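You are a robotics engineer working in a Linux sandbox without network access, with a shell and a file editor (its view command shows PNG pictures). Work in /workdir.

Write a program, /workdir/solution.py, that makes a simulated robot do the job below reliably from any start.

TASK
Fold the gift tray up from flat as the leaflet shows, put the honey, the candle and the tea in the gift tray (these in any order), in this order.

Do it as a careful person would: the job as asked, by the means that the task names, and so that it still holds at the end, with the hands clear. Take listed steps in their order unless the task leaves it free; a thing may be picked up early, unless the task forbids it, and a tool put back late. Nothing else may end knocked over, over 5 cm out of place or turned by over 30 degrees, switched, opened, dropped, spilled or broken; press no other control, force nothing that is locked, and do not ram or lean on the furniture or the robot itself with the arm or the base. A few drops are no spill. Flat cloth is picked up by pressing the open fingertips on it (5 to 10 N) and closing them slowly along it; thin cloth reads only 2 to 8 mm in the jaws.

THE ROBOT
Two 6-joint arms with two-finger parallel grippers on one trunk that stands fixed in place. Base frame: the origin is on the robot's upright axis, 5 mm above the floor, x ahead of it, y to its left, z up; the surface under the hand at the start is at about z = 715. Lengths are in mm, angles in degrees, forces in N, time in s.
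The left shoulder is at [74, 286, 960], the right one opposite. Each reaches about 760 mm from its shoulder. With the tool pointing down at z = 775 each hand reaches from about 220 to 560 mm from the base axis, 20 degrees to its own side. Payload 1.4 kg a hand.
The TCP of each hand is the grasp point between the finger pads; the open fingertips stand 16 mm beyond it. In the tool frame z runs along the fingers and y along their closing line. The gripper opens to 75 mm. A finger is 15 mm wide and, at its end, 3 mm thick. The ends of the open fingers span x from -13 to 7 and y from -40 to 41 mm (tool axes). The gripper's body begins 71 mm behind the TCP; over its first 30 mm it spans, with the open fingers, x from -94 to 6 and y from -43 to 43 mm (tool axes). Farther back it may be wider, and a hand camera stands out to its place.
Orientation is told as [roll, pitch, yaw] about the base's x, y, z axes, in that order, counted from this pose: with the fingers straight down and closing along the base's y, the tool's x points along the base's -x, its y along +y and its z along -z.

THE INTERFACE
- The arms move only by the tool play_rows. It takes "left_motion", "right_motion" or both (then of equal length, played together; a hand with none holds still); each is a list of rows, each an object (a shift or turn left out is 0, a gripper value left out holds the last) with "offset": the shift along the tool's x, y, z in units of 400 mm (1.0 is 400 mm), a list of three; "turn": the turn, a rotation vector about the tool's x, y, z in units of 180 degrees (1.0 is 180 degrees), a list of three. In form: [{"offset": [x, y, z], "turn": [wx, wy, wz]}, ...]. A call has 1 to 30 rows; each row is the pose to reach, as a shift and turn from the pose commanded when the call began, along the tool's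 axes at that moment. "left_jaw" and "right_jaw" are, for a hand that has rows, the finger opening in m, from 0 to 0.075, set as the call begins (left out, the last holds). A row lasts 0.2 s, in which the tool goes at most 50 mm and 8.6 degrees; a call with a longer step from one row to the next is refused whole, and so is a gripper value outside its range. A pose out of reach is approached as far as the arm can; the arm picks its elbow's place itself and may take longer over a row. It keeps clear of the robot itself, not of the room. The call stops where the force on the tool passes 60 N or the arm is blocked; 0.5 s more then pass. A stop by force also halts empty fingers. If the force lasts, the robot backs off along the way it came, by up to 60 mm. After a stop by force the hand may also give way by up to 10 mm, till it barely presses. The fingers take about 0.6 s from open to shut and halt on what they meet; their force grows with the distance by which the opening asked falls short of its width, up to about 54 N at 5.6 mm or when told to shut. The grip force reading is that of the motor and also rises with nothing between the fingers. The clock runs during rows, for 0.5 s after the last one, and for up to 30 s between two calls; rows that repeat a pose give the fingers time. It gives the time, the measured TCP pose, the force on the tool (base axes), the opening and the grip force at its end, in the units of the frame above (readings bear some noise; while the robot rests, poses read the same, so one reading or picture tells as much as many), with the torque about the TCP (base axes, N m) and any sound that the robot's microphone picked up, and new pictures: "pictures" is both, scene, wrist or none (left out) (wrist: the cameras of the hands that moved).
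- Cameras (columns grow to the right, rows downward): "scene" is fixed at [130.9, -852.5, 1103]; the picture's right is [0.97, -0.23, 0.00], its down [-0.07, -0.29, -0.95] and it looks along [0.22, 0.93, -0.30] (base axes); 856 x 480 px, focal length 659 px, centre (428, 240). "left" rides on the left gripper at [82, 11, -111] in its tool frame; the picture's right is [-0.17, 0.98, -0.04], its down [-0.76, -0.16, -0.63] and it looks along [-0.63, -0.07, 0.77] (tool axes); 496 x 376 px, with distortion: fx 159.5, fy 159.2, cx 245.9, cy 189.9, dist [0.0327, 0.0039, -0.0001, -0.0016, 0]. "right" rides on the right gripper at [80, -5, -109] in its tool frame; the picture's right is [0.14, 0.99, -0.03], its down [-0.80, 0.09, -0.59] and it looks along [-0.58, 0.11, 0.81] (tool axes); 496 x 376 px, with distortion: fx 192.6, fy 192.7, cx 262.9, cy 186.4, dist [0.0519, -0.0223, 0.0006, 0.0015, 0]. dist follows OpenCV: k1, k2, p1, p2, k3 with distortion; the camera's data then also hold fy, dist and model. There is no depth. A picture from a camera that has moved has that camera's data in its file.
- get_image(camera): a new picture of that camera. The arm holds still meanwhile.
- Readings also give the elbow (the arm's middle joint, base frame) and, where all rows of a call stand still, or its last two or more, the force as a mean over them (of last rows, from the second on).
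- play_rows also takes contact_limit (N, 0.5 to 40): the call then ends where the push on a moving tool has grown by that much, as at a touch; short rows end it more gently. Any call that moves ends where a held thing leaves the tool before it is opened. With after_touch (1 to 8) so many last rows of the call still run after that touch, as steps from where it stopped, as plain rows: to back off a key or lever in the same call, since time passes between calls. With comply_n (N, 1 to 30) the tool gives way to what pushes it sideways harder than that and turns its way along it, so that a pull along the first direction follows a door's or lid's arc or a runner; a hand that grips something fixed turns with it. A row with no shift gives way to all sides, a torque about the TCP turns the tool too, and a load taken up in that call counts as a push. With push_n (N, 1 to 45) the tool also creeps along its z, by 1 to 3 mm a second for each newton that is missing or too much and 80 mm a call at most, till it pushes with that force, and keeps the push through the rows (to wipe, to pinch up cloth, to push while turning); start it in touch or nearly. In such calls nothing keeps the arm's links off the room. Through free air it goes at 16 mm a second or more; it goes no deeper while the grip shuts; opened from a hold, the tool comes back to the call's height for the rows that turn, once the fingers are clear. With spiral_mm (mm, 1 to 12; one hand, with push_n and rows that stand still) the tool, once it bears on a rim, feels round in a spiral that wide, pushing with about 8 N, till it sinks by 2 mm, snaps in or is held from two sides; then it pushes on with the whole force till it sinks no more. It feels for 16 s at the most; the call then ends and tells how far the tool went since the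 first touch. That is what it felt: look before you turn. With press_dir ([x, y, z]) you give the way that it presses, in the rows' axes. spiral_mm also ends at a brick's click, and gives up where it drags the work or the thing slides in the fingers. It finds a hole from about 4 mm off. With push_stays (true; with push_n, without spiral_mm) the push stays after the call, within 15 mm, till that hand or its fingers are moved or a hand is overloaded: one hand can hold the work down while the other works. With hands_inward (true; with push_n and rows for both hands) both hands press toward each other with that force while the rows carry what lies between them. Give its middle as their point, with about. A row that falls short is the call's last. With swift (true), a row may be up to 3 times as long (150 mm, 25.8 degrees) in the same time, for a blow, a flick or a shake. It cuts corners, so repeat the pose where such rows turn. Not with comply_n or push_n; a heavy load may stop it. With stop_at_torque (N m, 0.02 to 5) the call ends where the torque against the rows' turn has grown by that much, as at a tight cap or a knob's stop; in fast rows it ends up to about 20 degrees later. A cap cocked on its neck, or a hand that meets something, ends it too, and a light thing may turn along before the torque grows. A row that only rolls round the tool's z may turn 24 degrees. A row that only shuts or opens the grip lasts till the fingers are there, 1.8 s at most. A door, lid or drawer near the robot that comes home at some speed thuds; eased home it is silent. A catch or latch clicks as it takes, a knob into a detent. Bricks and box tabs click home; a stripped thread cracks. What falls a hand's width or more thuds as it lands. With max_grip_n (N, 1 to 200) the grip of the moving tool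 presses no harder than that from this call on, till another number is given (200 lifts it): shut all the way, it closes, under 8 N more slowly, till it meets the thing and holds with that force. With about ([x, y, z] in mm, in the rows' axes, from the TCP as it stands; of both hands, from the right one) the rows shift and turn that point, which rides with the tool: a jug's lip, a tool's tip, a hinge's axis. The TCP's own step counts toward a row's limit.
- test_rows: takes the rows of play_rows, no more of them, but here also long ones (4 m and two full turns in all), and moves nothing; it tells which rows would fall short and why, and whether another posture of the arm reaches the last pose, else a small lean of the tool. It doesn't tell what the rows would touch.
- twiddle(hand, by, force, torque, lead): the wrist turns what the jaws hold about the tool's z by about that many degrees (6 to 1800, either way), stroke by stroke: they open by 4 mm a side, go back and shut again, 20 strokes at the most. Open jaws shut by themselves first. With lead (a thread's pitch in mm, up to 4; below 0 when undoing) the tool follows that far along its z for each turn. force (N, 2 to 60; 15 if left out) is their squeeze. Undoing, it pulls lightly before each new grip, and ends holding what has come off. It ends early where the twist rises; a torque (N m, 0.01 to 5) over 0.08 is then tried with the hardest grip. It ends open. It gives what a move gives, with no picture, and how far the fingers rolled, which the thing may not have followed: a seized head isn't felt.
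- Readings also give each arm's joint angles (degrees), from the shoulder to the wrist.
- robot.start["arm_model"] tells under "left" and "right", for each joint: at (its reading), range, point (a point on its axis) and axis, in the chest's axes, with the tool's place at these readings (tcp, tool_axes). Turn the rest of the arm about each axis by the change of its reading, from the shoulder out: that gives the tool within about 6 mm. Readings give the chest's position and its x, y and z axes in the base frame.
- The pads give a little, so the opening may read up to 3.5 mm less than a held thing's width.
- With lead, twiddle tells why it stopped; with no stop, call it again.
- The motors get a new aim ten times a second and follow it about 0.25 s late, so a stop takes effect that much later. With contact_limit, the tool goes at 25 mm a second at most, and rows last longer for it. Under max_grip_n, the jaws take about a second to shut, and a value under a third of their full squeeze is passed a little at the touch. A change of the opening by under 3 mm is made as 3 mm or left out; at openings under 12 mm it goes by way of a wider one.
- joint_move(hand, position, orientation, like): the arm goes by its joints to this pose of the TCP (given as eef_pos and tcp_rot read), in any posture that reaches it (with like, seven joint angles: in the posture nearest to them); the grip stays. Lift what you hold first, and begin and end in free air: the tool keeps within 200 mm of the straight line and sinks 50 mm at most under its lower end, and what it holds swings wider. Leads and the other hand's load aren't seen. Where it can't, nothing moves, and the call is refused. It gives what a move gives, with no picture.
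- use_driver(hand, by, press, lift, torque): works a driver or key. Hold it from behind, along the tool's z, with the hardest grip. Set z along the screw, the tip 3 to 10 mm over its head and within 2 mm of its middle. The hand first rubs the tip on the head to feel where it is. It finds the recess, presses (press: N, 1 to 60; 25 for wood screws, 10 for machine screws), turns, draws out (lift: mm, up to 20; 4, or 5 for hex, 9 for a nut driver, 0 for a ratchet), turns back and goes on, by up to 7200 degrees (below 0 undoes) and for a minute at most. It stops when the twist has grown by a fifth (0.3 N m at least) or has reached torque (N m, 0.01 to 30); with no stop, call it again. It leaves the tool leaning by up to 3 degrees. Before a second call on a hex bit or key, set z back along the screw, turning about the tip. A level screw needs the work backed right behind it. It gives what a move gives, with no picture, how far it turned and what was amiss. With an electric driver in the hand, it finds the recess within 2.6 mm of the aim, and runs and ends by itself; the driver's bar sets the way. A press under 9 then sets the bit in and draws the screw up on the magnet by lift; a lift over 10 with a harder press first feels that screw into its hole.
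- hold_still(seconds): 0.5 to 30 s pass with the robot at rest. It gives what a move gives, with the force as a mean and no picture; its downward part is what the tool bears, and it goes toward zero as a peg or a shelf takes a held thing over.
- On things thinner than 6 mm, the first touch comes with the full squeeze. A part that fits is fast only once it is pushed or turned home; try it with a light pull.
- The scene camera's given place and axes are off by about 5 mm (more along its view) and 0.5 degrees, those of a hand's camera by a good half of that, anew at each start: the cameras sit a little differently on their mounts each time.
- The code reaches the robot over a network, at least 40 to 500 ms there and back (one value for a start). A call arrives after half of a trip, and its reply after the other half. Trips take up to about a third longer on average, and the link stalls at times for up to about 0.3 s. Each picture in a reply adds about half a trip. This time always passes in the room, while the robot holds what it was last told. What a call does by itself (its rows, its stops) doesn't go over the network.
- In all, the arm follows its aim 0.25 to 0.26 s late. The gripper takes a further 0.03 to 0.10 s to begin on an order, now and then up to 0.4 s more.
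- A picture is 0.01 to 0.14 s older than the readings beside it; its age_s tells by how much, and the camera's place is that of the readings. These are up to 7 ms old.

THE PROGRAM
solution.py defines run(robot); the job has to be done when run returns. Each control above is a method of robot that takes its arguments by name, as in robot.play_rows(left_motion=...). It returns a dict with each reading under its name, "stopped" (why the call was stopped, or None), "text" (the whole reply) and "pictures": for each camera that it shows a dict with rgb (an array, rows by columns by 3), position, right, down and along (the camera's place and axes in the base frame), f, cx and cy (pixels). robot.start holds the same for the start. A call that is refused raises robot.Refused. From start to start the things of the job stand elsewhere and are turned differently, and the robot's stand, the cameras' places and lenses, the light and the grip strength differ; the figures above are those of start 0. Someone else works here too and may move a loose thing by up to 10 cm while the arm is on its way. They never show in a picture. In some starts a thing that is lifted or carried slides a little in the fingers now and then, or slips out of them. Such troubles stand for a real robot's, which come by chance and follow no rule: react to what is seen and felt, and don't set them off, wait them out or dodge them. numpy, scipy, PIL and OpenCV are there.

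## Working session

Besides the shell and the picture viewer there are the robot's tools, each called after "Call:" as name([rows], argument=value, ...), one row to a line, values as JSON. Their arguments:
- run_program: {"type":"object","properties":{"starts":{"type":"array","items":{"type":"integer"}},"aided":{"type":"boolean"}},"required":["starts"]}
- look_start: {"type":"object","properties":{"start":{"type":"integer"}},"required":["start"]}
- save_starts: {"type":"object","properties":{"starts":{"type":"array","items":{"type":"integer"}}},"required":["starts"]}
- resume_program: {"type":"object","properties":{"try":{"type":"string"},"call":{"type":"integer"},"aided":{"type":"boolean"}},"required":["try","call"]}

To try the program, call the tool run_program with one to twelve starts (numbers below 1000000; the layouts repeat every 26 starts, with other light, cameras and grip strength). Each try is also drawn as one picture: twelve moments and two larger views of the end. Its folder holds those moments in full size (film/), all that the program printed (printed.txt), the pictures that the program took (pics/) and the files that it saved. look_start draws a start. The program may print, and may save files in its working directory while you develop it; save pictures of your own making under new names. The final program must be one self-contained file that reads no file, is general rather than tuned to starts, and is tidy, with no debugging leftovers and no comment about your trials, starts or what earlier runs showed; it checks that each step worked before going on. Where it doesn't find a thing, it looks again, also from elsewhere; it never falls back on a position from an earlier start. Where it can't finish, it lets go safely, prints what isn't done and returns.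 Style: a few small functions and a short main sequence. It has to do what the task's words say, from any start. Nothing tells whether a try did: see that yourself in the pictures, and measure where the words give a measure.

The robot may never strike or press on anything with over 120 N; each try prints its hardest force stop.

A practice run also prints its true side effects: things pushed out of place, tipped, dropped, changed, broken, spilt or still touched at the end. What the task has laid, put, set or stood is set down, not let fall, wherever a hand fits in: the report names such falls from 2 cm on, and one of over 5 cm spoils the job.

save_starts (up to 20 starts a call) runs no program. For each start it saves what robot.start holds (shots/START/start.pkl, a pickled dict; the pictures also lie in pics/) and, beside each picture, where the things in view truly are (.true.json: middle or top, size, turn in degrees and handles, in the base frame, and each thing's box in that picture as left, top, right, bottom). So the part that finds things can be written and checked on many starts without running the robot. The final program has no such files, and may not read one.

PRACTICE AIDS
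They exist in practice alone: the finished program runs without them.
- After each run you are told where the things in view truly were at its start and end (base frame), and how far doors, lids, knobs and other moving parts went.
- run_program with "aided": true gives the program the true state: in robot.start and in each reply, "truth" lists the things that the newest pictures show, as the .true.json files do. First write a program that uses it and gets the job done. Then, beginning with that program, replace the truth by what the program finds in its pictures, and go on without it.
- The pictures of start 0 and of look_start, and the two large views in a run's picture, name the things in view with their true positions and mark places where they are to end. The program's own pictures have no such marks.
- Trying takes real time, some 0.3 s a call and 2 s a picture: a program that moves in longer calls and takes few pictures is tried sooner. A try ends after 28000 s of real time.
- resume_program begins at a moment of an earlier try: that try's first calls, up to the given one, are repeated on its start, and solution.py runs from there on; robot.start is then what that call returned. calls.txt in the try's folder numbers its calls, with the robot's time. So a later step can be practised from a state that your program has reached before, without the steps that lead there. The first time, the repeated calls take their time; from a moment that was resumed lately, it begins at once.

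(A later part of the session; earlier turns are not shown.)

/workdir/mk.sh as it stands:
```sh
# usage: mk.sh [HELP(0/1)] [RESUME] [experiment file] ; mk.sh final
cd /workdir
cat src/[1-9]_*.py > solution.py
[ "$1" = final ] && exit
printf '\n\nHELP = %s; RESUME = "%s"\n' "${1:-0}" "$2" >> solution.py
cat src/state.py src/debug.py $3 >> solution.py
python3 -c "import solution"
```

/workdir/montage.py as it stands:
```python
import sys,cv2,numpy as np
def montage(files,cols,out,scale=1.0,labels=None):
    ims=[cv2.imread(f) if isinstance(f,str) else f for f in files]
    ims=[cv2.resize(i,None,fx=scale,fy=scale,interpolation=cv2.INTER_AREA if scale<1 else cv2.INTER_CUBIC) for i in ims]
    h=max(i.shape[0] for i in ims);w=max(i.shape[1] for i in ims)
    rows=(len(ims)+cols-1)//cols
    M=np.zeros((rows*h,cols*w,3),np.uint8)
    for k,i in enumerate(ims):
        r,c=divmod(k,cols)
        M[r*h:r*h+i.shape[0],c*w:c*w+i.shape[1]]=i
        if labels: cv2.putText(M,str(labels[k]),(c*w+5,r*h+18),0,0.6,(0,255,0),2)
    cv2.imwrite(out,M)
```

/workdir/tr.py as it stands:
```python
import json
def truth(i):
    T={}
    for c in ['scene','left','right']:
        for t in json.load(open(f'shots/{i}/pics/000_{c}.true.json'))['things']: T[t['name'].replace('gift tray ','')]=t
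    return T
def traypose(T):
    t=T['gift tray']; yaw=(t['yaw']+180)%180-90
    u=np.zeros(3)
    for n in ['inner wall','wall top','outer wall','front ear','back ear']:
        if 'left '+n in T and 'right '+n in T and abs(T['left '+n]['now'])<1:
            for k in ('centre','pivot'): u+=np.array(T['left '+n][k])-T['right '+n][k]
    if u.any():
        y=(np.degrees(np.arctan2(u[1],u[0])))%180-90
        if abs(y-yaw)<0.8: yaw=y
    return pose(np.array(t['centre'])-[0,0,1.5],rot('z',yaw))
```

```bash
cd /workdir && cat src/5_look.py src/6_strokes.py
```

```text
# ---------------------------------------------------------------- looking

# Where the left hand looks at the blank from, to learn its errors: x, y, height, heading and lean; the right one mirrors it.
STATIONS = [(0, 150, 190, 0, 0, 0), (-20, 230, 150, 50, 0, 10), (40, 110, 115, 0, -15, 25), (-30, 140, 115, -45, 0, -15),
            (-20, 110, 115, -90, 25, 0), (30, 50, 115, -90, -30, 10), (20, 60, 110, -10, 0, 0)]
ERROR_SPREAD = np.r_[[3] * 6, 3, 3, 3, 1, 1, 1, 2.5, 2.5, 6, 0.4, 0.4, 0.4]
ROUGH = (40, 40, 25, 5, 5, 15)


def sight_blank(bench, view, reach, swivel):
    """The flat blank as this view alone places it, or None."""
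    evidence = bench.tray_evidence(view)
    tray = fit_tray(evidence, seek_tray(evidence, bench.tray, reach, swivel), ROUGH, {}, (8, 4, 2))
    tray = best_tray(evidence, [Tray(tray.T, facing=facing) for facing in (1, -1)], 2)
    tray = fit_tray(evidence, tray, ROUGH, {}, (1,))
    fits = tray_misfit(evidence, tray) < 0.06 and view.shows(tray.rim()).mean() > 0.2
    return tray if fits else None


def calibrate(bench, sights):
    """Solve for both arms' errors and the blank's pose from (arm, joints, view, blank as seen)."""
    def errors(x, arm):
        return x[:18] if arm is bench.arms[0] else x[18:36]

    def placed(x):
        return pose(x[36:39], (0, 0, x[39]))

    def miss(x):
        misses = [view.pixels(apply(inv(arm.eye(q, errors(x, arm))) @ placed(x), P)) - uv for arm, q, view, P, uv in marks]
        return np.r_[x[:36] * 2 / np.tile(ERROR_SPREAD, 2), np.vstack(misses).ravel()]

    marks, rim = [], Tray(np.eye(4)).rim()[::9]
    for arm, q, view, seen in sights:
        P = rim[view.shows(apply(view.T @ seen, rim)) > 0.5]
        marks.append((arm, q, view, P, view.pixels(apply(seen, P))))
    guess = np.r_[bench.arms[0].error, bench.arms[1].error, bench.tray.T[:3, 3], bearing(bench.tray.T[:3, 0])]
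    result = least_squares(miss, guess, max_nfev=12)
    for arm in bench.arms:
        arm.error = errors(result.x, arm)
    bench.tray = bench.tray.moved(placed(result.x))
    for _, _, view, seen in sights:
        view.T = bench.tray.T @ inv(seen)
    return np.sqrt(np.mean(result.fun ** 2))


def find_blank(bench):
    """Find the blank and the leaflet roughly, from the first pictures or else from higher up."""
    for camera, spot in [("left", None), ("scene", None), ("right", None), ("left", 100), ("right", -100)]:
        if spot:
            arm = bench.arms[camera == "right"]
            bench.park(bench.other(arm))
            bench.hover(arm, (340, spot, 720), 220)
        view = bench.view(camera)
        tray = sight_blank(bench, view, 210, 60)
        if tray:
            bench.tray = tray.moved(level(tray.T))
            view.T = bench.tray.T @ inv(tray.T) @ view.T
            view.sort_colours(bench.tops())
            bench.things["leaflet"] = find_leaflet([view, bench.view("scene")], bench.tray)
            return
    raise Setback("the flat tray is not in sight")


def survey(bench):
    """Look at the blank from all stations: this gives the arms' errors and where everything stands."""
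    bench.things.clear()
    find_blank(bench)
    sights, facings = [], []
    for arm in bench.arms:
        bench.park(bench.other(arm))
        for x, y, height, heading, *lean in STATIONS:
            bench.hover(arm, bench.tray.T[:3, 3] + (x, y * arm.side, 0), height, heading * arm.side, np.multiply(lean, (1, arm.side)))
            view = bench.view(arm.name)
            tray = sight_blank(bench, view, 30, 0)
            if tray:
                sights.append((arm, arm.q, view, inv(view.T) @ tray.T))
                facings.append(tray.facing)
                calibrate(bench, sights)
        if sum(sight[0] is arm for sight in sights) < 4 or calibrate(bench, sights) > 3:
            raise Setback("the views of the flat tray do not agree")
    bench.tray.facing = 1 if sum(facings) > 0 else -1
    views = [sight[2] for sight in sights] + [bench.view("scene")]
    bench.things["leaflet"] = find_leaflet(views, bench.tray)
    find_items(bench, views)
    ahead = level(bench.things["leaflet"].T)[:3, 0]
    on_table = np.vstack([bench.tray.rim()] + [thing.corners() for thing in bench.things.values()])
    bench.brink = np.r_[ahead, -(on_table @ ahead).min()]


def find_items(bench, views):
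    """Find each item roughly, then again with its neighbours known. The candle is plainer and slimmer than the honey."""
    for limit, (name, model) in product((0.3, 0.12), (("tea", CARTON), ("candle", JAR), ("honey", JAR))):
        bench.things.pop(name, None)
        bench.things[name] = search(bench, model, views, limit)
    jars = bench.things["honey"], bench.things["candle"]
    bench.things["honey"], bench.things["candle"] = sorted(jars, key=lambda jar: plainness(views, jar) * jar.half[2] / jar.radius)


def search(bench, model, views, limit=0.15):
    """Find an item in these views, looking from more places as long as it is missing."""
    for (x, y, heading), side in product(((330, 480, 10), (480, 280, 0), (330, 330, 40), (400, 20, 40)), (1, -1)):
        item = find_item(views, model, list(bench.things.values()), bench.tray, limit)
        if item:
            return item
        arm = bench.arms[side < 0]
        bench.park(bench.other(arm))
        bench.hover(arm, np.array([x, y * side, bench.tray.T[2, 3]]), 170, heading * side)
        views.append(bench.view(arm.name))
    raise Setback("an item is not in sight")


def track(bench, arm, worked=None, load=None):
    """Refit the tray to what the hand's camera sees now; worked names a panel that has been moved."""
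    evidence = bench.tray_evidence(bench.view(arm.name, load=load))
    for reach in (0, 30, 120):
        tray = seek_tray(evidence, bench.tray, reach, reach // 4)
        for _ in range(2 if worked else 0):
            tray = fit_tray(evidence, seek_creases(evidence, tray, worked), (15, 15, 1, 0.3, 0.3, 6), {}, (4,))
        creases = {name: 8 if worked and name in family(worked) else 3
                   for name, angle in tray.angles.items() if angle % 90 or name == worked and name in WALLS}
        tray = fit_tray(evidence, tray, (15, 15, 1.5, 0.5, 0.5, 6), creases, (4, 2, 1))
        if tray_misfit(evidence, tray) < 0.08 + 0.08 * bool(bench.astray and not load):
            bench.tray = tray.moved(level(tray.T)).bent({n: max(0, tray.angles[n]) for n in PANELS if "ear" not in n})
            return
    raise Setback("the tray does not look as expected")


def inspect(bench, arm, worked=None):
    """Look at the tray from above, over the panel that has been worked on, and from higher up if need be."""
    tray = bench.tray
    spot = apply(inv(tray.T), tray.hinge(worked)[:3, 3]) * (0.5, 0.8, 0) if worked else (0, 30 * arm.side, 0)
    for height, turn in ((130, 0), (180, 30), (180, -30)):
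        bench.hover(arm, apply(tray.T, spot), height, bearing(tray.T[:3, 0]) + turn)
        with suppress(Setback):
            return track(bench, arm, worked)
        bench.park(bench.other(arm))
    raise Setback("the tray does not look as expected")


# ---------------------------------------------------------------- strokes

def astride(H, x, y, z, roll, width, heading, tilt):
    """The hand closing across the crease H, its inner fingertip at (x, y, z), rolled inwards about the crease."""
    return H @ pose((x, y, z), (0, roll, 0)) @ hand((-width / 2, 0, abs(tilt) / 10), heading, (0, tilt))


def land(T, width, force, height=90, aside=(0, 0, 0)):
    """Come down on T, from a little aside, and bear on it."""
    above = pose(aside) @ T
    return [Key(raised(above, height), width), Key(raised(above, 40), width, rest=0, speed=80),
            Key(raised(above, 9), width, rest=0, speed=80), Key(raised(T, 7), width, exact=True),
            Key(raised(T, -2), width, speed=25), Key(raised(T, -2), width, -4 * UP),
            Key(raised(T, -2), width, -force * UP, rest=2)]


def hold_stroke(spot, tray):
    """Bear on the base at one end and brace it against the hand that works at the other."""
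    keys = land(tray.T @ spot, 0, 32)
    return keys + [Key(keys[-1].T, 0, keys[-1].push[:3] - 3 * np.sign(spot[1, 3]) * tray.T[:3, 1])]


def drag_stroke(route, spot, heading, tilt, tray):
    """Bear on the base and drag the tray along the route; this shifts it but cannot turn it."""
    grip, way = hand((0, spot, 3), heading, (tilt, 0)), (route[-1] - tray.T)[:3, 3]
    slide = [Key(T @ grip, 0, 1.8 * way / norm(way) - 7 * UP, rest=0) for T in route]
    return land(tray.T @ grip, 0, 6) + slide + [Key(slide[-1].T, rest=3), Key(raised(slide[-1].T, 90), speed=100)]


def wall_stroke(name, spot, heading, tilt, roll, tray):
    """Pin the base with one finger, press the wall's edge with the other and roll the wall up with the hand.

    A flat wall needs a firm grip; the base is then pinned close to the crease, which catches the finger if it slides.
    """
    H, angle, length = tray.hinge(name), tray.angles[name], 53.5
    out, up, flat = length * cos(angle), length * sin(angle), angle < 10
    inset, force = 2.5 if flat else min(50, 72 - out), 32
    shut = dict(jaw=max(13, inset * cos(roll) + 3 - inset * sin(roll) * np.tan(np.radians(75 - roll))),
                grip=34 if flat else 12)

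    def at(a, width, z=-0.5):
        return astride(H, inset, spot, z, a, width, heading, tilt)

    def pinned(a, width, share=1, **how):
        """share moves the load from the outer finger (-1) to the inner one (1)."""
        moment = force * width * cos(a) / 2 - np.interp(width, (20, 70), (250, 60))
        return Key(at(a, width), width, np.r_[-force * UP, H[:3, 1] * share * moment], speed=18, **how)

    def span(a):
        rise = np.clip((up + inset * sin(a)) / length, 0, 0.75)
        return min(out + inset, length * np.sqrt(1 - rise ** 2) + inset * cos(a))

    if flat:
        keys = land(at(-3, 63, 1.5), 63, force, 80) + [pinned(-3, 54, -0.2)]
    else:
        keys = land(at(-3, 75, 1.5), 75, force, 80, H[:3, 0] * min(0, 62 - out - inset))
    keys += [pinned(-3, span(0), 0.7, rest=3, **shut), pinned(1, span(0), rest=3 * flat, **shut)]
    keys += [pinned(a, span(a), rest=8 * (a == roll), **shut) for a in range(8, roll + 1, 8)]
    keys += [Key(at(a, 75), 75, -10 * UP, rest=a == 0) for a in (roll, roll / 2, 0)]
    return keys + [Key(keys[-1].T, 75), Key(raised(keys[-1].T, 80), 75, speed=100)]


def crease_stroke(name, spot, heading, tilt, roll, tray):
    """Press a wall far over with one finger, till the other meets the base, so that it springs back to upright."""
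    H, span = tray.hinge(name), 13.5 / sin(roll)

    def key(angle, radius, lean=roll, width=span, force=0, height=0, **how):
        x, _, z = apply(pose(turn=(0, angle, 0)), (-radius, 0, -1.5)) + apply(pose(turn=(0, lean, 0)), (width, 0, 0))
        push = 3.5 * bool(force) * H[:3, 0] - force * UP
        return Key(astride(H, x, spot, z + height, lean, width, heading, tilt), width, push, **how)

    come = [key(40, 50, 0, 65, height=58), key(40, 50, 0, 65), key(80, 35, 12)]
    press = [key(105, 36, force=1), key(118, 39, force=4), key(130, 40, force=8), key(142, 40, force=15),
             key(155, 40, force=32, rest=20, speed=18), key(150, 40, force=8), key(120, 38)]
    return come + press + come[::-1]


def grip_stroke(name, route, spot, heading, tilt, tray):
    """Take a standing wall by its faces and move the tray along the route with it."""
    def at(T, angle, radius=37):
        wall = T @ PANELS[name].hinge @ pose(turn=(0, angle, 0))
        return wall @ pose((-radius, spot, 0), (0, -90, 0)) @ hand((0, 0, 0), heading, (0, tilt))

    angle, shut = min(90, tray.angles[name] + 5), dict(jaw=0, grip=18)
    first, last = at(tray.T, angle), at(route[-1], angle)
    keys = [Key(at(tray.T, angle, 100), 45), Key(first, 45, exact=True), Key(first, 3, rest=3, **shut)]
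    keys += [Key(at(T, angle), 3, rest=0, **shut) for T in route] + [Key(last, 3, **shut)]
    return keys + [Key(last, 50), Key(raised(last, -8), 30), Key(raised(last, 32), 30), Key(raised(last, 32), rest=2)]


def ear_stroke(name, heading, swivel, lean, tray):
    """Sweep an ear far round its crease with the shut fingers, so that it springs back to square."""
    H, angle, up = tray.hinge(name), tray.angles[name], np.sign(PANELS[name].corners[0, 1])
    low = fingers(0)[fingers(0)[:, 2] > -30]

    def at(a, off=0):
        s = (a + 25) / 181
        T = tray.T @ hand((0, 0, 0), heading + up * swivel * s, lean + 12 * s * (H[:3, 2] @ tray.T[:3, :2]))
        E = H @ pose(turn=(0, a, 0))
        bulge = (low[:, :3] @ T[:3, :3].T @ E[:3, 2] + low[:, 3]).max()
        T[:3, 3] = apply(E, (-48, up * np.interp(a, (0, 65, 90, 150), (12, 26, 24, 14)), -1.5 - off - bulge))
        return T

    keys = [Key(raised(at(angle, 10), 70)), Key(at(angle, 10))]
    keys += [Key(at(a), rest=10 * (a == 156)) for a in np.linspace(angle, 156, 9)]
    return keys + [Key(at(115), rest=0), Key(at(78)), Key(raised(at(78), 65))]


def nudge_stroke(outer, spot, heading, tilt, roll, tray):
    """Slide the shut fingers along the table against the far edge of a flat end flap and curl it up by friction."""
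    H, flat = tray.hinge(outer), tray.bent(dict.fromkeys(family(outer), 0))

    def at(a, off=0, z=0):
        E = flat.bent(dict(zip(family(outer), a * np.array([0.2, 0.4, 0.4])))).frame(family(outer)[-1])
        edge = apply(inv(H) @ E, (-52.2 - off, 0, 0))
        return astride(H, edge[0], spot, edge[2] + z, min(roll, 24 - a / 2.5), 5, heading, tilt)

    def push(a):
        """Hard and flat at first, so that the edge does not slip off the finger."""
        return (H @ pose(turn=(0, a * min(1, a / 36), 0)))[:3, :3] @ (max(8, 14 - a / 6), 0, 0.8 + a / 30)

    keys = [Key(at(0, 7, 90)), Key(at(0, 7, 45), rest=0), Key(at(0, 7, 6), exact=True),
            Key(at(0, 7, -2), push=-3 * UP, speed=25), Key(at(0, 0, -2), push=H[:3, :3] @ (13, 0, -3), rest=2)]
    keys += [Key(at(a), push=push(a), rest=7 * (a == 84), speed=25 if a < 30 else 40) for a in range(12, 85, 12)]
    return keys + [Key(at(84, 25)), Key(at(0, 30, 110), rest=3)]


def hoist_stroke(outer, heading, tilt, roll, tray):
    """Take the upright far half of an end flap by its faces and draw the near half up with it."""
    H, start = tray.hinge(outer), np.clip(tray.curl(outer) - 90, -25, roll)
    spot = apply(inv(H) @ tray.frame(family(outer)[-1]), (-26, 0, 0))

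    def key(share, width, back=0, force=0, **how):
        angle, lean = np.array([tray.angles[outer], start]) * (1 - share) + np.array([95, roll]) * share
        x, _, z = spot if share == 0 else (30 * sin(lean) - 55 * cos(angle), 0, 30 * cos(lean) + 55 * sin(angle))
        T = astride(H, x, 0, z, lean, 0, heading, tilt) @ pose((0, 0, -back))
        return Key(T, width, H[:3, :3] @ (force * sin(angle), 0, force * cos(angle)), **how)

    keys = [key(0, 45, 60), key(0, 45, exact=True), key(0, 3, rest=3, jaw=0, grip=18)]
    keys += [key(share, 3, 0, 3, rest=8 * (share == 1), jaw=0, grip=18) for share in (0.2, 0.4, 0.6, 0.8, 1)]
    return keys + [key(0.55, 3, jaw=0, grip=18), key(0.55, 45), key(0.55, 45, 45)]


def prop_stroke(name, spot, heading, tilt, tray):
    """Pin the base with one finger and with the other draw a wall that has come to lean outwards back to upright."""
    def at(width, force=0, height=0, **how):
        return Key(astride(tray.hinge(name), 18, spot, 1.5 + height, 9, width, heading, tilt), width, -force * UP, **how)

    keys = land(at(62).T, 62, 10, 80) + [at(width, 10, -2) for width in (52, 42, 34)]
    return keys + [at(25, 10, -2, jaw=22, grip=4, rest=3), at(36, 10, -2), at(36), at(50, height=10), at(50, height=80)]


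def end_stroke(outer, heading, tilt, lean, tray):
    """Scoop a lifted end flap up and over the ears, tuck it down inside and squeeze it till its tabs snap in."""
    def key(x, z, roll, width=0, force=0, down=0, **how):
        push = H[:3, :3] @ (-x, 0, -z) * force / np.hypot(x, z) - down * UP  # force is towards the crease
        return Key(astride(H, x, 0, z, roll, width, heading, tilt), width, push, exact=z == 4, **how)

    H = tray.hinge(outer)
    if tray.curl(outer) < 68 and tray.angles[outer] < 20:
        scoop = [(-122, 85, -12), (-122, 45, -12), (-122, 4, -12), (-102, 5, -20), (-82, 26, -lean),
                 (-60, 12, -lean, 0, 2.5), (-52, 28, -lean, 0, 2.5), (-36, 46, -28, 15, 1.5)]
        over = [(-24, 63, -28, 45), (-10, 75, -28, 45), (8, 78, -28, 45), (24, 70, -24, 45), (33, 56, -20, 45)]
    else:  # it is curled up already: the outer finger has to raise it
        scoop = [(-100, 85, -12), (-100, 45, -12), (-100, 4, -12), (-72, 6, -lean), (-50, 6, -lean), (-42, 20, -45),
                 (-31, 34, -50)]
        over = [(-13, 55, -50, 55), (4, 76, -50, 55), (28, 74, -44, 48), (35, 62, -32, 44), (35, 52, -20, 42)]
    tuck = [(37, 40, -12, 46), (36, 20, 0, 42), (25, 12, 0, 28), (27, 10, 16, 39)]
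    squeeze = [(23, 11, 16, 34), (18, 12, 8, 25)]
    wring = [(10, 13, 0, 12), (9, 12, 8, 15, 0, 5), (9, 12, 14, 20, 0, 9), (9, 12, 18, 23, 0, 10)]
    keys = [key(*k) for k in scoop + over + tuck]
    for clamped in (squeeze + wring, wring[:3]):  # rolling the shut jaws draws the inner wall down
        keys += [key(*k, jaw=0, grip=28, rest=2) for k in clamped + [clamped[-1][:4]]] + [key(15, 13, 6, 28)]
    return keys + [key(41, 14, 0, 75), key(41, 90, 0, 75)]


def seat_stroke(outer, heading, tilt, tray):
    """Press on the top of a shut end, so that its tabs go right home."""
    T = tray.hinge(outer) @ hand((6, 0, 56), heading, (0, tilt))
    return land(T, 0, 16, 60) + [Key(T), Key(raised(T, 60))]


# ---------------------------------------------------------------- plans: lists of (clearance, arm, stroke)

TILTS = (0, 10, -10, 20, -20)
SPOTS = (0, 35, -35, 70, -70)


def plan_wall(bench, name, tray):
    variants = product(bench.arms, SPOTS, (90, -90), TILTS[:1 if tray.angles[name] < 5 else 5], (40, 32))
    options = [(abs(spot) / 600 + abs(tilt) / 50 - roll / 30, arm, partial(wall_stroke, name, spot, heading, tilt, roll))
               for arm, spot, heading, tilt, roll in variants]
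    return [bench.choose(options, tray, family(name))]


def with_holder(bench, arm, options, tray, skip, swing=()):
    """Have the other arm hold the base down at its own end, as upright as the working arm and the balls swing let it."""
    holder = bench.other(arm)
    places = product(((0, 0), (0, -12), (20, -24), (-25, 0)), ((62, 0), (62, 12), (55, 24)), range(-90, 61, 30))
    spots = [hand((x, y * holder.side, 3 + np.hypot(back, lean) / 7), heading * holder.side, (back, lean * holder.side))
             for (x, back), (y, lean), heading in places]
    holds = [(2 * norm(T[:2, 2]) + abs(apply(T, (-22, 0, -55))[0]) / 80 - 0.6 * holder.bears_on(tray.T @ T),
              holder, partial(hold_stroke, T)) for T in spots]
    spot = min(spots, key=lambda T: apply(T, (-45, 0, -180)) @ (0.3, -holder.side, 0))  # the one most out of the way
    for _ in range(2):
        job = bench.choose(options, tray, skip, holder.balls(tray.T @ spot, 0))
        hold = bench.choose(holds, tray, (), np.vstack([*(arm.balls(key.T, key.width) for key in job[2](tray)), *swing]))
        spot = hold[2].args[0]
        if job[0] > 0.7:
            break
    return [hold, job]


def plan_crease(bench, name, tray):
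    def plan(arm):
        own = arm.side * PANELS[name].hinge[1, 1]
        options = [(spot / 300 + abs(tilt) / 50 - roll / 60, arm, partial(crease_stroke, name, own * spot, heading, tilt, roll))
                   for spot, heading, tilt, roll in product((45, 65, 85), (90, -90), TILTS, (22, 16))]
        return with_holder(bench, arm, options, tray, family(name), swing)

    edge = np.linspace((-53.5, -100, 0), (-53.5, 100, 0), 21)
    swing = [(*p, -8) for a in range(95, 156, 12) for p in apply(tray.bent({name: a}).frame(name), edge)]
    return max(map(plan, bench.arms), key=ease)


def plan_ear(bench, name, tray):
    end, wall, _ = name.split()
    arm, sense = bench.arms[end == "right"], np.sign(PANELS[name].corners[0, 1])
    leans = [(0, 0)] + [(size, way) for size in (12, 24) for way in range(0, 360, 45)]
    options = []
    for heading, swivel, (size, way) in product(arm.side * np.arange(0, 136, 15), (0, 45), leans):
        angles = np.array([0, 30, 156, 156])
        askew = heading + sense * (swivel * angles / 156 - angles) - (0 if wall == "front" else 180)
        leading = np.maximum(0, cos(askew) - 0.15).sum()  # the fingers' sloping side should trail
        options.append((size / 100 + swivel / 600 + leading / 4, arm,
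                        partial(ear_stroke, name, heading, swivel, size * np.array([cos(way), sin(way)]))))
    return with_holder(bench, arm, options, tray, [name])


def plan_nudge(bench, outer, tray):
    arm = bench.arms["right" in outer]
    options = [(abs(spot) / 200 + abs(tilt) / 25 - roll / 20, arm, partial(nudge_stroke, outer, spot, heading, tilt, roll))
               for spot, heading, tilt, roll in product((0, 10, -10), (90, -90), TILTS, (8, 0))]
    return with_holder(bench, arm, options, tray, family(outer))


def plan_hoist(bench, outer, tray):
    arm = bench.arms["right" in outer]
    options = [(abs(tilt) / 50 - roll / 60, arm, partial(hoist_stroke, outer, heading, tilt, roll))
               for heading, tilt, roll in product((90, -90), TILTS, (20, 10, 0))]
    return with_holder(bench, arm, options, tray, family(outer))


def plan_prop(bench, name, tray):
    options = [(abs(tilt) / 50 + abs(spot) / 300, arm, partial(prop_stroke, name, spot, heading, tilt))
               for arm, spot, heading, tilt in product(bench.arms, SPOTS[:3], (90, -90), TILTS)]
    return [bench.choose(options, tray, [name])]


def plan_end(bench, outer, tray):
    arm = bench.arms["right" in outer]
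    options = [(abs(tilt) / 50 - lean / 40, arm, partial(end_stroke, outer, heading, tilt, lean))
               for heading, tilt, lean in product((90, -90), TILTS, (42, 35, 28))]
    return with_holder(bench, arm, options, tray, [name for name in PANELS if arm.name in name])


def plan_seat(bench, outer, tray):
    options = [(abs(tilt) / 50 + abs(turn) / 100, arm, partial(seat_stroke, outer, heading + turn, tilt))
               for arm, heading, turn, tilt in product(bench.arms, (0, 180), (0, 25, -25), TILTS[:3])]
    return [bench.choose(options, tray, PANELS)]


def plan_move(bench, route, tray):
    """Move the tray by a standing wall, or else by dragging it."""
    if tray.standing():
        options = [(abs(spot) / 600 + abs(tilt) / 70, arm, partial(grip_stroke, wall, route, spot, heading, tilt))
                   for wall, arm, spot, heading, tilt in product(tray.standing(), bench.arms, SPOTS, (90, -90), TILTS)]
        return [bench.choose(options, tray, PANELS)]
    options = [(abs(spot) / 200 + abs(tilt) / 60, arm, partial(drag_stroke, route, spot, heading, tilt))
               for arm, spot, heading, tilt in product(bench.arms, (0, 40, -40), range(-90, 91, 30), (0, -15, -30))]
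    return [bench.choose(options, tray)]


def ease(plan):
    return min(clearance for clearance, _, _ in plan)


def awkwardness(T):
    """How far a pose of the tray is from the one that both arms reach best."""
    return norm(((T[0, 3] - 385) / 40, T[1, 3] / 150, bearing(T[:3, 0]) / 14))


def routes(bench):
    """Ways to unlike poses on which the tray touches nothing and stays on the table, the handiest first."""
    tray = bench.tray
    rim, body = (apply(inv(tray.T), tray.rim(names)) for names in (PANELS, WALLS))

    def room(T):
        balls = np.c_[apply(T, rim * (1, 1, 0.4)), np.zeros(len(rim))]
        on_table = (apply(T, body) @ bench.brink[:3]).min() + bench.brink[3]
        return np.array([thing.gap(balls) for thing in bench.things.values()] + [on_table + 18])

    moves = sorted(product((-15, 0, 15), (-20, 0, 20), (-6, 0, 6) if tray.standing() else (0,)), key=np.count_nonzero)
    found, seen = [((0, 0, 0), [tray.T], np.minimum(room(tray.T) - 2, 18))], {(0, 0, 0)}
    for (x, y, a), route, needed in found:
        for cell in [(x + dx, y + dy, a + da) for dx, dy, da in moves]:
            if cell not in seen and abs(cell[0]) <= 135 and abs(cell[1]) <= 180 and abs(cell[2]) <= 54:
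                seen.add(cell)
                T = pose((*cell[:2], 0)) @ tray.T @ pose(turn=(0, 0, cell[2]))
                gaps = room(T)
                if (gaps >= needed).all():
                    found.append((cell, route + [T], np.maximum(needed, np.minimum(gaps - 4, 12))))
    given = []
    for cell, route, _ in sorted(found, key=lambda f: awkwardness(f[1][-1]) + norm(f[0][:2]) / 150):
        if all((np.abs(np.subtract(cell, other)) > (20, 25, 7)).any() for other in given):
            given.append(cell)
            yield route
```

```bash
cd /workdir && cat src/7_fold.py src/8_pack.py src/9_main.py src/state.py src/debug.py
```

```text
# ---------------------------------------------------------------- folding

def make(bench, arm, stroke):
    """Go to a stroke's start, look at the tray from there and make the stroke."""
    planned = bench.tray.T
    bench.release(arm)
    bench.travel(arm, stroke(bench.tray)[0])
    track(bench, arm)
    if steps(planned, bench.tray.T, 22, 7) > 1:
        raise Setback("the tray has moved")
    keys = stroke(bench.tray)
    bench.failed.append((arm, stroke))
    arm.follow(keys)
    bench.failed.pop()
    for _ in range(3):
        if arm.width > 1 and not keys[-1].width:  # the card clings to a pad: set it down again
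            arm.follow(keys[-5:])


def perform(bench, plan, worked=None):
    """Carry out a plan, the other hand holding the tray or at rest, and look at the result."""
    if ease(plan) < 0:
        raise Setback("there is no room for the hands")
    _, arm, stroke = plan[-1]
    other, bench.unseen, before = bench.other(arm), (arm, worked), bench.tray.curl(worked)
    if len(plan) == 1:
        bench.park(other)
    elif not other.bears_on(plan[0][2](bench.tray)[-1].T):
        bench.park(arm)
        make(bench, other, plan[0][2])
    make(bench, arm, stroke)
    (track if stroke.func in (nudge_stroke, prop_stroke, seat_stroke) else inspect)(bench, arm, worked)
    bench.unseen = None
    if worked and bench.tray.curl(worked) < before + 4:
        bench.failed.append((arm, stroke))


def take_stock(bench):
    """Free the hands after a stop, and see what a stroke that broke off has done."""
    bench.recover()
    if bench.unseen:
        (arm, worked), bench.unseen = bench.unseen, None
        bench.park(arm)
        bench.park(bench.other(arm))
        inspect(bench, arm, worked)


def centre(bench):
    """Move the tray to where both arms reach it best."""
    for route in islice(routes(bench), 4):
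        if awkwardness(route[-1]) < awkwardness(bench.tray.T) - 0.6:
            plan = plan_move(bench, route, bench.tray)
            if ease(plan) > 0.2:
                return perform(bench, plan)


def plan_room(bench, planner, now):
    """A move of the tray after which a plan comes out with more ease than now, or None."""
    best, choice = max(0, now + 0.15), None
    for route in islice(routes(bench), 80 if now < 0 else 25):
        score = ease(planner(bench.tray.moved(route[-1])))
        if score > best:
            move = plan_move(bench, route, bench.tray)
            if ease(move) > 0:
                best, choice = score, move
        if best > 0.55:
            break
    return choice


def work(bench, planner, name):
    """Work on a panel, moving the tray first if the hands lack room."""
    planner = partial(planner, bench, name)
    plan = planner(bench.tray)
    move = plan_room(bench, planner, ease(plan)) if ease(plan) < TIGHT else None
    if move:
        perform(bench, move)
        plan = planner(bench.tray)
    perform(bench, plan, name)


def repeat(bench, step, done, tries, what):
    """Do step until done() tells that it has worked."""
    for _ in range(tries):
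        try:
            take_stock(bench)
            if done():
                return
            step()
        except (Setback, bench.robot.Refused) as trouble:
            print("Trying again to %s: %s" % (what, trouble))
    if not done():
        raise GivenUp(what)


def attempt(bench, step, *args):
    """Try a step that helps, but that the job can do without."""
    with suppress(Setback, bench.robot.Refused):
        take_stock(bench)
        step(bench, *args)


def fold(bench, planner, name, wanted, least, tries):
    """Work on a panel till it stays at the angle wanted; with each try a little less will do, down to least."""
    demands = iter(np.linspace(wanted, least, tries + 1))
    repeat(bench, partial(work, bench, planner, name), lambda: bench.tray.angles[name] >= next(demands), tries, "fold the " + name)


def open_ends(bench):
    """An end is shut once its two tabs have clicked and it stays upright."""
    for outer, tabs in bench.tabs.items():
        if bench.tray.angles[outer] < 72:
            bench.tabs[outer] = 0
        elif tabs >= 2:
            bench.tray = bench.tray.bent({name: 90 for name in PANELS if name.startswith(outer.split()[0])})
    return [outer for outer, tabs in bench.tabs.items() if tabs < 2]


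def close_end(bench, turns):
    """Lift an end flap and roll it over. The ends take turns, since a shut end holds the walls up for the other."""
    def lifted():
        return bench.tray.rim(family(outer))[:, 2].max() > bench.tray.T[2, 3] + 17

    outer = next(outer for outer in turns if outer in open_ends(bench))
    for wall in WALLS if len(open_ends(bench)) == 2 else ():  # the ears of a leaning wall stand in the flap's way
        plan = plan_prop(bench, wall, bench.tray)
        if ease(plan) > 0:
            perform(bench, plan)
    if not lifted():
        work(bench, plan_nudge, outer)
    if bench.tray.angles[outer] < 15 and bench.tray.curl(outer) > 68:
        work(bench, plan_hoist, outer)
    if lifted():
        clicks = sum(arm.clicks for arm in bench.arms)
        try:
            work(bench, plan_end, outer)
            bench.tabs[outer] += 0.7  # staying upright after three strokes counts as much as the two clicks
        finally:
            bench.tabs[outer] += sum(arm.clicks for arm in bench.arms) - clicks


def seat_end(bench, outer):
    perform(bench, plan_seat(bench, outer, bench.tray))


def fold_tray(bench):
    """As the leaflet shows: the long walls up, their ears in, each end flap up, over and down into its slots."""
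    for wall in sorted(WALLS, key=lambda wall: -ease(plan_wall(bench, wall, bench.tray))):
        fold(bench, plan_wall, wall, 56, 52, 12)
        attempt(bench, centre)
    for wall in WALLS:
        fold(bench, plan_crease, wall, 87, 78, 5)
    for ear in (name for name in PANELS if "ear" in name):
        fold(bench, plan_ear, ear, 70, 60, 5)
    repeat(bench, partial(close_end, bench, cycle(list(bench.tabs))), lambda: not open_ends(bench), 14, "close both ends")
    bench.tray = bench.tray.bent(dict.fromkeys(PANELS, 90))
    attempt(bench, centre)
    for outer in bench.tabs:
        attempt(bench, seat_end, outer)


# ---------------------------------------------------------------- packing

GRIPS = {"honey": 20, "candle": 20, "tea": 3}
SLANTS = (0, -15, 15, -30, 30, -40, -50, -58)
BERTHS = np.array([(-24, 56), (-24, -56), (24, 0)])


def pick_stroke(bench, name, heading, tilt, slack):
    """Take an item by its sides, a little below its top, and lift it."""
    item = bench.things[name]
    footing, height = item.footing(), np.ptp(item.corners()[:, 2])
    T = footing @ pose((0, 0, max(22, height - 22)), (0, 0, heading)) @ hand((0, 0, 0), 0, (tilt, 0)) @ pose((3, 0, 14))
    width = np.ptp(item.corners() @ T[:3, 1])
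    wide, before = min(75, width + slack), T @ pose((0, 0, -45))
    return [Key(raised(before, 40), wide), Key(before, wide), Key(T, wide, exact=True),
            Key(raised(before, 40), width, grip=GRIPS[name], load=item.moved(inv(T) @ item.T))]


def put_stroke(held, spot, heading, tray):
    """Set the item of the key held down in the tray, press it lightly on the base and let go."""
    hold = inv(held.load.moved(held.T @ held.load.T).footing()) @ held.T
    T = tray.T @ pose((*spot, 3), (0, 0, heading + 90 - bearing(hold[:3, 1]))) @ hold
    width, wide, shut = held.width, min(75, held.width + 16), dict(jaw=held.jaw, grip=held.grip, load=held.load)
    return [Key(raised(T, 75), width, **shut), Key(raised(T, 40), width, rest=0, **shut),
            Key(raised(T, 16), width, exact=True, **shut), Key(raised(T, -2), width, -2 * UP, speed=25, rest=2, **shut),
            Key(raised(T, -2), wide, rest=3), Key(raised(T, 30), wide, rest=0, speed=40), Key(raised(T, 80), wide)]


def plan_put(bench, name, arm, held):
    shifts = [(0, 0), (10, 0), (-10, 0), (0, 8), (0, -8), (0, 25), (0, -25), (48, 0), (-48, 0)]
    options = [(norm(shift) / 80, arm, partial(put_stroke, held, berth + shift, heading))
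               for berth, shift, heading in product(BERTHS, shifts, range(-135, 136, 15))
               if (np.abs(berth + shift) < (36, 70)).all()]
    return bench.choose(options, bench.tray, [name])[2](bench.tray)


def plan_pick(bench, name):
    """The best hold on an item, judged by taking it and by putting it in the tray."""
    def transfer(arm, heading, tilt, slack, _):
        keys = pick_stroke(bench, name, heading, tilt, slack)
        hold = arm, tilt, 0 if any_way else heading
        if hold not in puts and arm.margin(keys[-1].T) >= 0:
            puts[hold] = plan_put(bench, name, arm, keys[-1])
        return keys + puts.get(hold, [])

    item, options, puts = bench.things[name], [], {}
    any_way = item.radius and item.T[2, 2] > 0.5
    for arm, heading, tilt, slack in product(bench.arms, range(0, 360, 15 if any_way else 90), SLANTS, (34, 18)):
        width = pick_stroke(bench, name, heading, tilt, slack)[-1].width
        cost = abs(tilt) / 100 + width / 50 + 9 * (width > 62) - slack / 80 + distance(arm.foot, item.T) / 2000
        options.append((cost, arm, partial(transfer, arm, heading, tilt, slack)))
    return bench.choose(options, bench.tray, [name])


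def refit(bench, view, name):
    """Refit an item to the view; if it is not where it was thought to be, it has gone astray."""
    item = bench.things.pop(name)
    fitted, error = fit_item([item_evidence(view, item, bench.things.values())], item, False)
    if error < 0.2 and distance(item.T, fitted.T) < 25:
        bench.things[name] = fitted
        bench.vague.discard(name)
    else:
        bench.astray[name] = item


def round_up(bench):
    """Find the items that have gone astray, looking first where they were last."""
    for name, item in list(bench.astray.items()):
        arm = min(bench.arms, key=lambda arm: distance(arm.foot, item.T))
        bench.park(bench.other(arm))
        with suppress(Setback):
            inspect(bench, arm)
        views = [bench.view(arm.name)]
        for heading, aside in ((30, 40), (-30, -40)):
            bench.hover(arm, np.r_[item.T[:2, 3] + (0, aside), bench.tray.T[2, 3]], 170, heading)
            views.append(bench.view(arm.name))
        bench.things[name] = search(bench, item, views)
        del bench.astray[name]


def take(bench, name):
    """Pick an item up; gives the arm and the keys that it went through."""
    clearance, arm, stroke = plan_pick(bench, name)
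    if clearance < -TIGHT:
        raise Setback("there is no room to take the " + name)
    bench.park(bench.other(arm))
    bench.release(arm)
    bench.travel(arm, stroke(bench.tray)[0])
    for stage in (slice(0, 2), slice(1, 3)):
        refit(bench, bench.view(arm.name, near=bench.things[name]), name)
        if bench.astray:
            raise Setback("the %s has moved" % name)
        keys = stroke(bench.tray)[:4]
        arm.follow(keys[stage])
    bench.astray[name] = bench.things.pop(name)
    keys[-1].jaw = arm.close_on(keys[-1])
    arm.follow(keys[-1:])
    if arm.squeeze < 0.8:
        raise Setback("the %s is not in the jaws" % name)
    return arm, keys


def carry(bench, name):
    """Take one item to the tray and see that it, and all that were there, are in it."""
    arm, pick = take(bench, name)
    held = pick[-1]
    try:
        bench.travel(arm, plan_put(bench, name, arm, held)[0])
        track(bench, arm, load=held.load)
        put = plan_put(bench, name, arm, held)
        bench.travel(arm, put[0])
    except Setback:
        bench.astray[name] = held.load.moved(arm.here() @ held.load.T)
        if arm.squeeze > 0.8:  # set it back where it stood
            bench.travel(arm, held)
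            arm.follow([Key(pick[-2].T, held.jaw, grip=held.grip)] + pick[-2::-1])
        raise
    arm.follow(put[1:4])
    bench.astray[name] = held.load.moved(raised(put[3].T, 2) @ held.load.T)
    arm.follow(put[4:])
    bench.things[name] = bench.astray.pop(name)
    inspect(bench, arm)
    view = bench.view(arm.name)
    for packed in [name for name in GRIPS if name not in unpacked(bench)]:
        refit(bench, view, packed)


def unpacked(bench):
    def inside(item):
        return (np.abs(apply(inv(bench.tray.T), item.T[:3, 3])[:2]) < (54, 82)).all()

    return [name for name in GRIPS if name in bench.astray or not inside(bench.things[name])]


def pack_next(bench):
    """Of the items that stand free, take the one that needs the most tilt: it needs the most room in the tray."""
    def rank(name):
        clearance, _, stroke = plan_pick(bench, name)
        return min(clearance, 0.5), round(stroke(bench.tray)[0].T[2, 2], 2)

    round_up(bench)
    if unpacked(bench):
        carry(bench, max(unpacked(bench), key=rank))


def pack(bench):
    repeat(bench, partial(pack_next, bench), lambda: not unpacked(bench), 12, "put all three items in the tray")


# ---------------------------------------------------------------- the job

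def withdraw(bench):
    """Take both hands clear of the work."""
    for arm in sorted(bench.arms, key=lambda arm: arm.push.any()) * 2:
        with suppress(Setback, bench.robot.Refused):
            bench.recover()
            bench.park(arm)


def run(robot):
    bench = Bench(robot)
    try:
        repeat(bench, partial(survey, bench), lambda: bench.brink is not None, 3, "find the tray and the three items")
        fold_tray(bench)
        pack(bench)
        print("Done: the tray is folded and the honey, the candle and the tea stand in it.")
    except GivenUp as step:
        print("Not done: could not %s; the steps after it are left undone." % step)
    withdraw(bench)

import pickle, traceback, time, copy
np.set_printoptions(precision=1, suppress=True, linewidth=220)
GAUGE = np.eye(4)
def freeze(b):
    b.gauge = GAUGE
    return copy.deepcopy(dict(arms=[{k: v for k, v in vars(a).items() if k not in ('robot', 'reply', 'pair')} for a in b.arms], tray=vars(b.tray), things={n: vars(t) for n, t in b.things.items()}, astray={n: vars(t) for n, t in b.astray.items()},
                rest={k: v for k, v in vars(b).items() if k not in ('robot', 'arms', 'tray', 'things', 'astray', 'unseen', 'failed')}))
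def build(c, d):
    o = c.__new__(c); vars(o).update(copy.deepcopy(d)); return o
def thaw(robot, d):
    b = build(Bench, d['rest']); b.robot = robot; b.unseen = None; b.failed = []; vars(b).setdefault('vague', set()); b.arms = [build(Arm, a) for a in d['arms']]; b.tray = build(Tray, d['tray']); b.things = {n: build(Solid, t) for n, t in d['things'].items()}
    b.astray = {n: build(Solid, t) for n, t in d.get('astray', {}).items()}; vars(b).setdefault('tabs', {'left outer': 2 * (b.tray.angles['left outer'] > 80), 'right outer': 2 * (b.tray.angles['right outer'] > 80)})
    b.tray = b.tray.bent({n: 90 for n in PANELS if b.tabs.get(n.split()[0] + ' outer', 0) > 1})
    for a in b.arms: a.robot = robot; a.pair = b.arms
    GAUGE[:] = getattr(b, 'gauge', np.eye(4))
    return b
def true_tray(T):
    t = T['gift tray']; flip = t['yaw'] > 0
    sw = {'left': 'right', 'right': 'left', 'front': 'back', 'back': 'front'} if flip else {}
    sw.update(outer='outer wall', top='wall top', inner='inner wall')
    return Tray(pose(np.array(t['centre']) - [0, 0, 1.5], (0, 0, (t['yaw'] + 180) % 180 - 90)), {n: T.get(' '.join(sw.get(w, w) for w in n.split()), {'now': 0})['now'] for n in PANELS}, 1 - 2 * flip)
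def true_item(T, n):
    t = T[n]; h = np.array(t['size']) / 2; F = pose(t['centre'], (0, 0, t['yaw']))
    return Solid(F, h) if n == 'tea' else Solid(F, (0, 0, h[2]), h[0])
def short(n): return ''.join(w[0] for w in n.split()).upper()
def P(T): return '(%d,%d,%d)' % (T[0, 3], T[1, 3], round(bearing(T[:3, 0])))
def tray_report(tray, T):
    t = true_tray(T); D = inv(GAUGE @ t.T) @ tray.T
    return '%s d%s %.1f tilt%d ' % (P(t.T), D[:3, 3], bearing(D[:3, 0]), T['gift tray']['tilt']) + ' '.join('%s=%d%+d' % (short(n), a, round(tray.angles[n] - a)) for n, a in t.angles.items() if abs(a) > 1 or abs(tray.angles[n]) > 1)
def item_report(s, T, n):
    if n not in T: return '%s %s %s r%d' % (n, P(s.T), s.half * 2, s.radius)
    t = true_item(T, n)
    return '%s %s d%s size%s r%.1f yaw%d tilt%d' % (n, P(t.T), (s.T - GAUGE @ t.T)[:3, 3], 2 * (s.half - t.half), s.radius - t.radius, (bearing(s.T[:3, 0]) - bearing(t.T[:3, 0]) + 90) % 180 - 90 if n == 'tea' else 0, T[n]['tilt'])

LOG = open('log.txt', 'w'); OUT = print
def print(*a, **k): OUT(*a, **k, file=LOG, flush=True)
class Spy:
    def __init__(s, robot):
        s.robot = robot; s.start = robot.start; s.Refused = robot.Refused; s.n = 0; s.truth = {}; s.note(robot.start)
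    def note(s, r):
        s.truth.update({t['name'].replace('gift tray ', ''): t for t in r.get('truth') or []}); s.last = r; s.time = r.get('time', getattr(s, 'time', 0))
        for line in r.get('text', '').split('\n'):
            if not line.startswith(('time', 'left_', 'right_', 'chest', 'taken', 'left joints', 'right joints', 'stops so far')): print('#%d TEXT' % s.n, line)
    def __getattr__(s, name):
        def call(**kw):
            s.n += 1; r = getattr(s.robot, name)(**kw); s.note(r); return r
        return call
def wrap(name, after=None, before=None, owner=None):
    f = getattr(owner, name) if owner else globals()[name]
    def g(*a, **k):
        x = before(*a, **k) if before else None; r = None
        try:
            r = f(*a, **k); return r
        finally:
            if after: after(r, x, *a, **k)
    setattr(owner, name, g) if owner else globals().__setitem__(name, g)
RECORD = []
def on_view(r, x, b, camera, picture=None, near=None, load=None):
    p = b.robot.last['pictures'][camera]; cv2.imwrite('v%04d.png' % b.robot.n, np.ascontiguousarray(p['rgb'][..., ::-1]))
    RECORD.append(dict(n=b.robot.n, camera=camera, picture={k: v for k, v in p.items() if k != 'rgb'}, state=freeze(b), truth=dict(b.robot.truth), load=load and vars(load), by=[f.name for f in traceback.extract_stack()[-6:] if f.name not in ('g', 'on_view')]))
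def on_track(r, x, b, arm, worked=None, load=None):
    T = b.robot.truth; RECORD[-1]['worked'] = worked
    if not T: return print('#%d track' % b.robot.n, P(b.tray.T), ' '.join('%s=%d' % (short(n), a) for n, a in b.tray.angles.items() if a))
    print('#%d track' % b.robot.n, tray_report(b.tray, T)); t = true_tray(T); t.T = GAUGE @ t.T
    if HELP and (distance(t.T, b.tray.T) > 10 or max(abs(t.angles[n] - b.tray.angles[n]) for n in PANELS if 'top' not in n and 'inner' not in n) > 12): print('#%d BAD' % b.robot.n); b.tray = t
def on_survey(r, x, b):
    T = b.robot.truth
    for a in b.arms: print('error', a.error)
    if T:
        print('#%d survey' % b.robot.n, tray_report(b.tray, T), b.tray.facing * true_tray(T).facing)
        GAUGE[:3, 3] = (b.tray.T - true_tray(T).T)[:3, 3]
        for n in GRIPS:
            if n in b.things: print('  ', item_report(b.things[n], T, n))
def on_refit(r, x, b, view, name):
    RECORD[-1]['item'] = name; print('#%d refit' % b.robot.n, name in b.things, item_report({**b.things, **b.astray}[name], b.robot.truth, name))
def on_round(r, x, b):
    for n in x: print('#%d found' % b.robot.n, n in b.things and item_report(b.things[n], b.robot.truth, n), n in b.things and b.things[n].T[2, 2])
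def on_perform(b, plan, worked=None):
    print('#%d t%d PLAN' % (b.robot.n, b.robot.time), ' + '.join('%.1f %s %s %s' % (c, a.name[0], s.func.__name__, [x for x in s.args if np.size(x) < 4]) for c, a, s in plan))
DATA = []
def on_play(r, x, arm, track, key=None):
    DATA.append(dict(n=arm.robot.n, side=arm.side, q=arm.q, cmd=inverse(arm.side, arm.sent), goal=arm.goal, motor=arm.motor, push=arm.push, sense=arm.sense, F=arm.reply.get(arm.name + '_mean force', arm.reply[arm.name + '_force']), M=arm.reply[arm.name + '_torque'], J=arm.reply[arm.name + '_joint angles'], w=arm.width, tray=BENCH[0].tray.T))
    W = inv(BENCH[0].tray.T); p, g = (W @ arm.here())[:3, 3], (W @ arm.target())[:3, 3]; T = arm.robot.truth
    print('   .%d' % arm.robot.n, arm.name[0], p.round().astype(int), 'err', (p - g).round().astype(int), 'F', (W[:3, :3] @ arm.reply[arm.name + '_force']).round().astype(int), 'w', arm.width, 'g', arm.reply[arm.name + '_gripper_force'],
          P(true_tray(T).T) + (' z%d tilt%d ' % (dz, T['gift tray']['tilt']) if abs(dz := (GAUGE @ true_tray(T).T - BENCH[0].tray.T)[2, 3]) > 4 or T['gift tray']['tilt'] > 1 else ' ') + ' '.join('%s=%d' % (short(n), a) for n, a in true_tray(T).angles.items() if abs(a) > 1) + ''.join(' %s=%s' % (n[0].upper(), ','.join('%d' % round(v) for v in [*apply(W @ GAUGE, T[n]['centre']) - (0, 0, T[n]['size'][2] / 2), T[n]['tilt']])) for n in GRIPS if n in T and min(BENCH[0].tabs.values()) > 1) if 'gift tray' in T else '')
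STEPS = []
def on_step(b, *a):
    STEPS.append((a[-1], round(b.tray.angles.get(a[-1], 0) / 8)))
    if HELP and a[-1] != 'pack' and STEPS.count(STEPS[-1]) > 3 + 2 * ('outer' in a[-1]): raise RuntimeError('stuck')
    pickle.dump((freeze(b), b.robot.n, b.robot.truth), open('s%d.pkl' % b.robot.n, 'wb')); print('#%d t%d STEP' % (b.robot.n, b.robot.time), a[-1])
wrap('view', on_view, owner=Bench); wrap('track', on_track); wrap('survey', on_survey); wrap('refit', on_refit); wrap('perform', before=on_perform); wrap('play', on_play, owner=Arm)
wrap('work', before=on_step); wrap('pack_next', before=lambda b: on_step(b, 'pack')); wrap('round_up', on_round, lambda b: list(b.astray))
wrap('calibrate', lambda r, x, b, s: print('cal %d rms %.2f' % (len(s), r)))
BENCH = []; wrap('__init__', lambda r, x, b, robot: BENCH.append(b), owner=Bench)
main = run
def run(robot):
    spy = Spy(robot); t0 = time.process_time()
    try:
        if RESUME:
            d, spy.n, truth = pickle.load(open('/workdir/runs/%s.pkl' % RESUME, 'rb')); spy.truth = {**truth, **spy.truth}
            def init(b, robot):
                vars(b).update(vars(thaw(robot, d))); BENCH.append(b)
                for a in b.arms: a.note(robot.start)
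            Bench.__init__ = init
        experiment(Bench(spy)) if 'experiment' in globals() else main(spy)
    except Exception:
        print(traceback.format_exc())
    pickle.dump(RECORD, open('record.pkl', 'wb')); pickle.dump(DATA, open('data.pkl', 'wb')); print('END calls', spy.n, 'time', spy.time, 'cpu %d' % (time.process_time() - t0))
    OUT(''.join([l[:150].rstrip() + '\n' for l in open('log.txt') if l.startswith(('Trying', 'Done', 'Not done', 'END')) or 'BAD' in l or 'Error' in l][-8:]))
```

```bash
cd /workdir && cat env2.py ed.py && sh mk.sh final && awk 'length>120{print FILENAME":"FNR": "length}' src/[1-9]_*.py | wc -l && awk 'length>120{print FILENAME":"FNR": "length}' src/[1-9]_*.py | tr '\n' ' '; ls /tmp/folded_* | wc -l; python3 -m pyflakes solution.py 2>&1 | head
```

```text
import glob, json, pickle, sys, time, os
for f in sorted(glob.glob('/workdir/src/[1-8]_*.py')): exec(compile(open(f).read(), f, 'exec'))
np.set_printoptions(precision=1, suppress=True, linewidth=220)
from montage import montage
def rot(a,d): return np.eye(3)['xyz'.index(a)]*d
exec(open('tr.py').read())
def shot(i): return pickle.load(open(f'shots/{i}/start.pkl','rb'))
class Fake:
    def __init__(s, start): s.start = start
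def overlay(view, picture, shapes):
    im = cv2.undistort(np.ascontiguousarray(picture['rgb'][..., ::-1]), view.K, np.float64(picture.get('dist', [0]*5)))
    for S, c in shapes:
        m = S if isinstance(S, np.ndarray) else view.draw(S)
        cv2.drawContours(im, cv2.findContours(np.uint8(m > .5), cv2.RETR_LIST, 1)[0], -1, c, 1)
    return im
def colours(v): return np.uint8(np.clip(np.dstack([v.bright, v.green + v.yellow + .3*v.bright, v.red + v.yellow + .3*v.bright]), 0, 1) * 255 * (1 - .6 * v.hidden[..., None]) + 30 * v.hidden[..., None])
exec(open('/workdir/src/state.py').read())
class Replay:
    def __init__(s, picture): s.picture = picture; s.Refused = Setback
    def get_image(s, camera): return {'pictures': {camera: s.picture}}
def rundir(run): return sorted(glob.glob('/workdir/runs/%s*' % run.replace('.','_start')))[0]
def records(run):
    d = rundir(run); R = pickle.load(open(d + '/record.pkl', 'rb'))
    for r in R: r['dir'] = d
    return {r['n']: r for r in R}
def revive(r):
    p = dict(r['picture'], rgb=cv2.imread(r['dir'] + '/v%04d.png' % r['n'])[..., ::-1].copy())
    b = thaw(Replay(p), r['state']); return b, b.arms[r['camera'] == 'right'], p
def drawn(b, v, p, extra=()):
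    return overlay(v, p, [(v.hidden, (255, 0, 0)), (b.tray.shapes(v.T[:3, 3]), (0, 255, 0))] + [([(t.corners(), 1)], (0, 255, 255)) for t in b.things.values()] + list(extra))
def sub(f, old, new, count=1):
    f='/workdir/src/'+f; s=open(f).read()
    assert old in s, (f, old[:60])
    open(f,'w').write(s.replace(old,new) if count==0 else s.replace(old,new,count))
def cut(f, start, end, new):
    f='/workdir/src/'+f; s=open(f).read(); a=s.index(start); b=s.index(end,a) if end else len(s)
    open(f,'w').write(s[:a]+new+s[b:])
24
src/2_arm.py:96: 121 src/3_model.py:27: 126 src/3_model.py:119: 124 src/4_vision.py:40: 122 src/4_vision.py:183: 122 src/4_vision.py:198: 126 src/4_vision.py:226: 123 src/4_vision.py:257: 121 src/5_bench.py:61: 122 src/5_bench.py:80: 121 src/5_look.py:3: 125 src/5_look.py:4: 121 src/5_look.py:29: 123 src/5_look.py:72: 134 src/5_look.py:91: 121 src/5_look.py:96: 130 src/6_strokes.py:147: 121 src/6_strokes.py:191: 121 src/6_strokes.py:197: 121 src/6_strokes.py:207: 121 src/6_strokes.py:217: 128 src/6_strokes.py:242: 123 src/7_fold.py:106: 131 src/7_fold.py:155: 122 26
python3.13: No module named pyflakes
```

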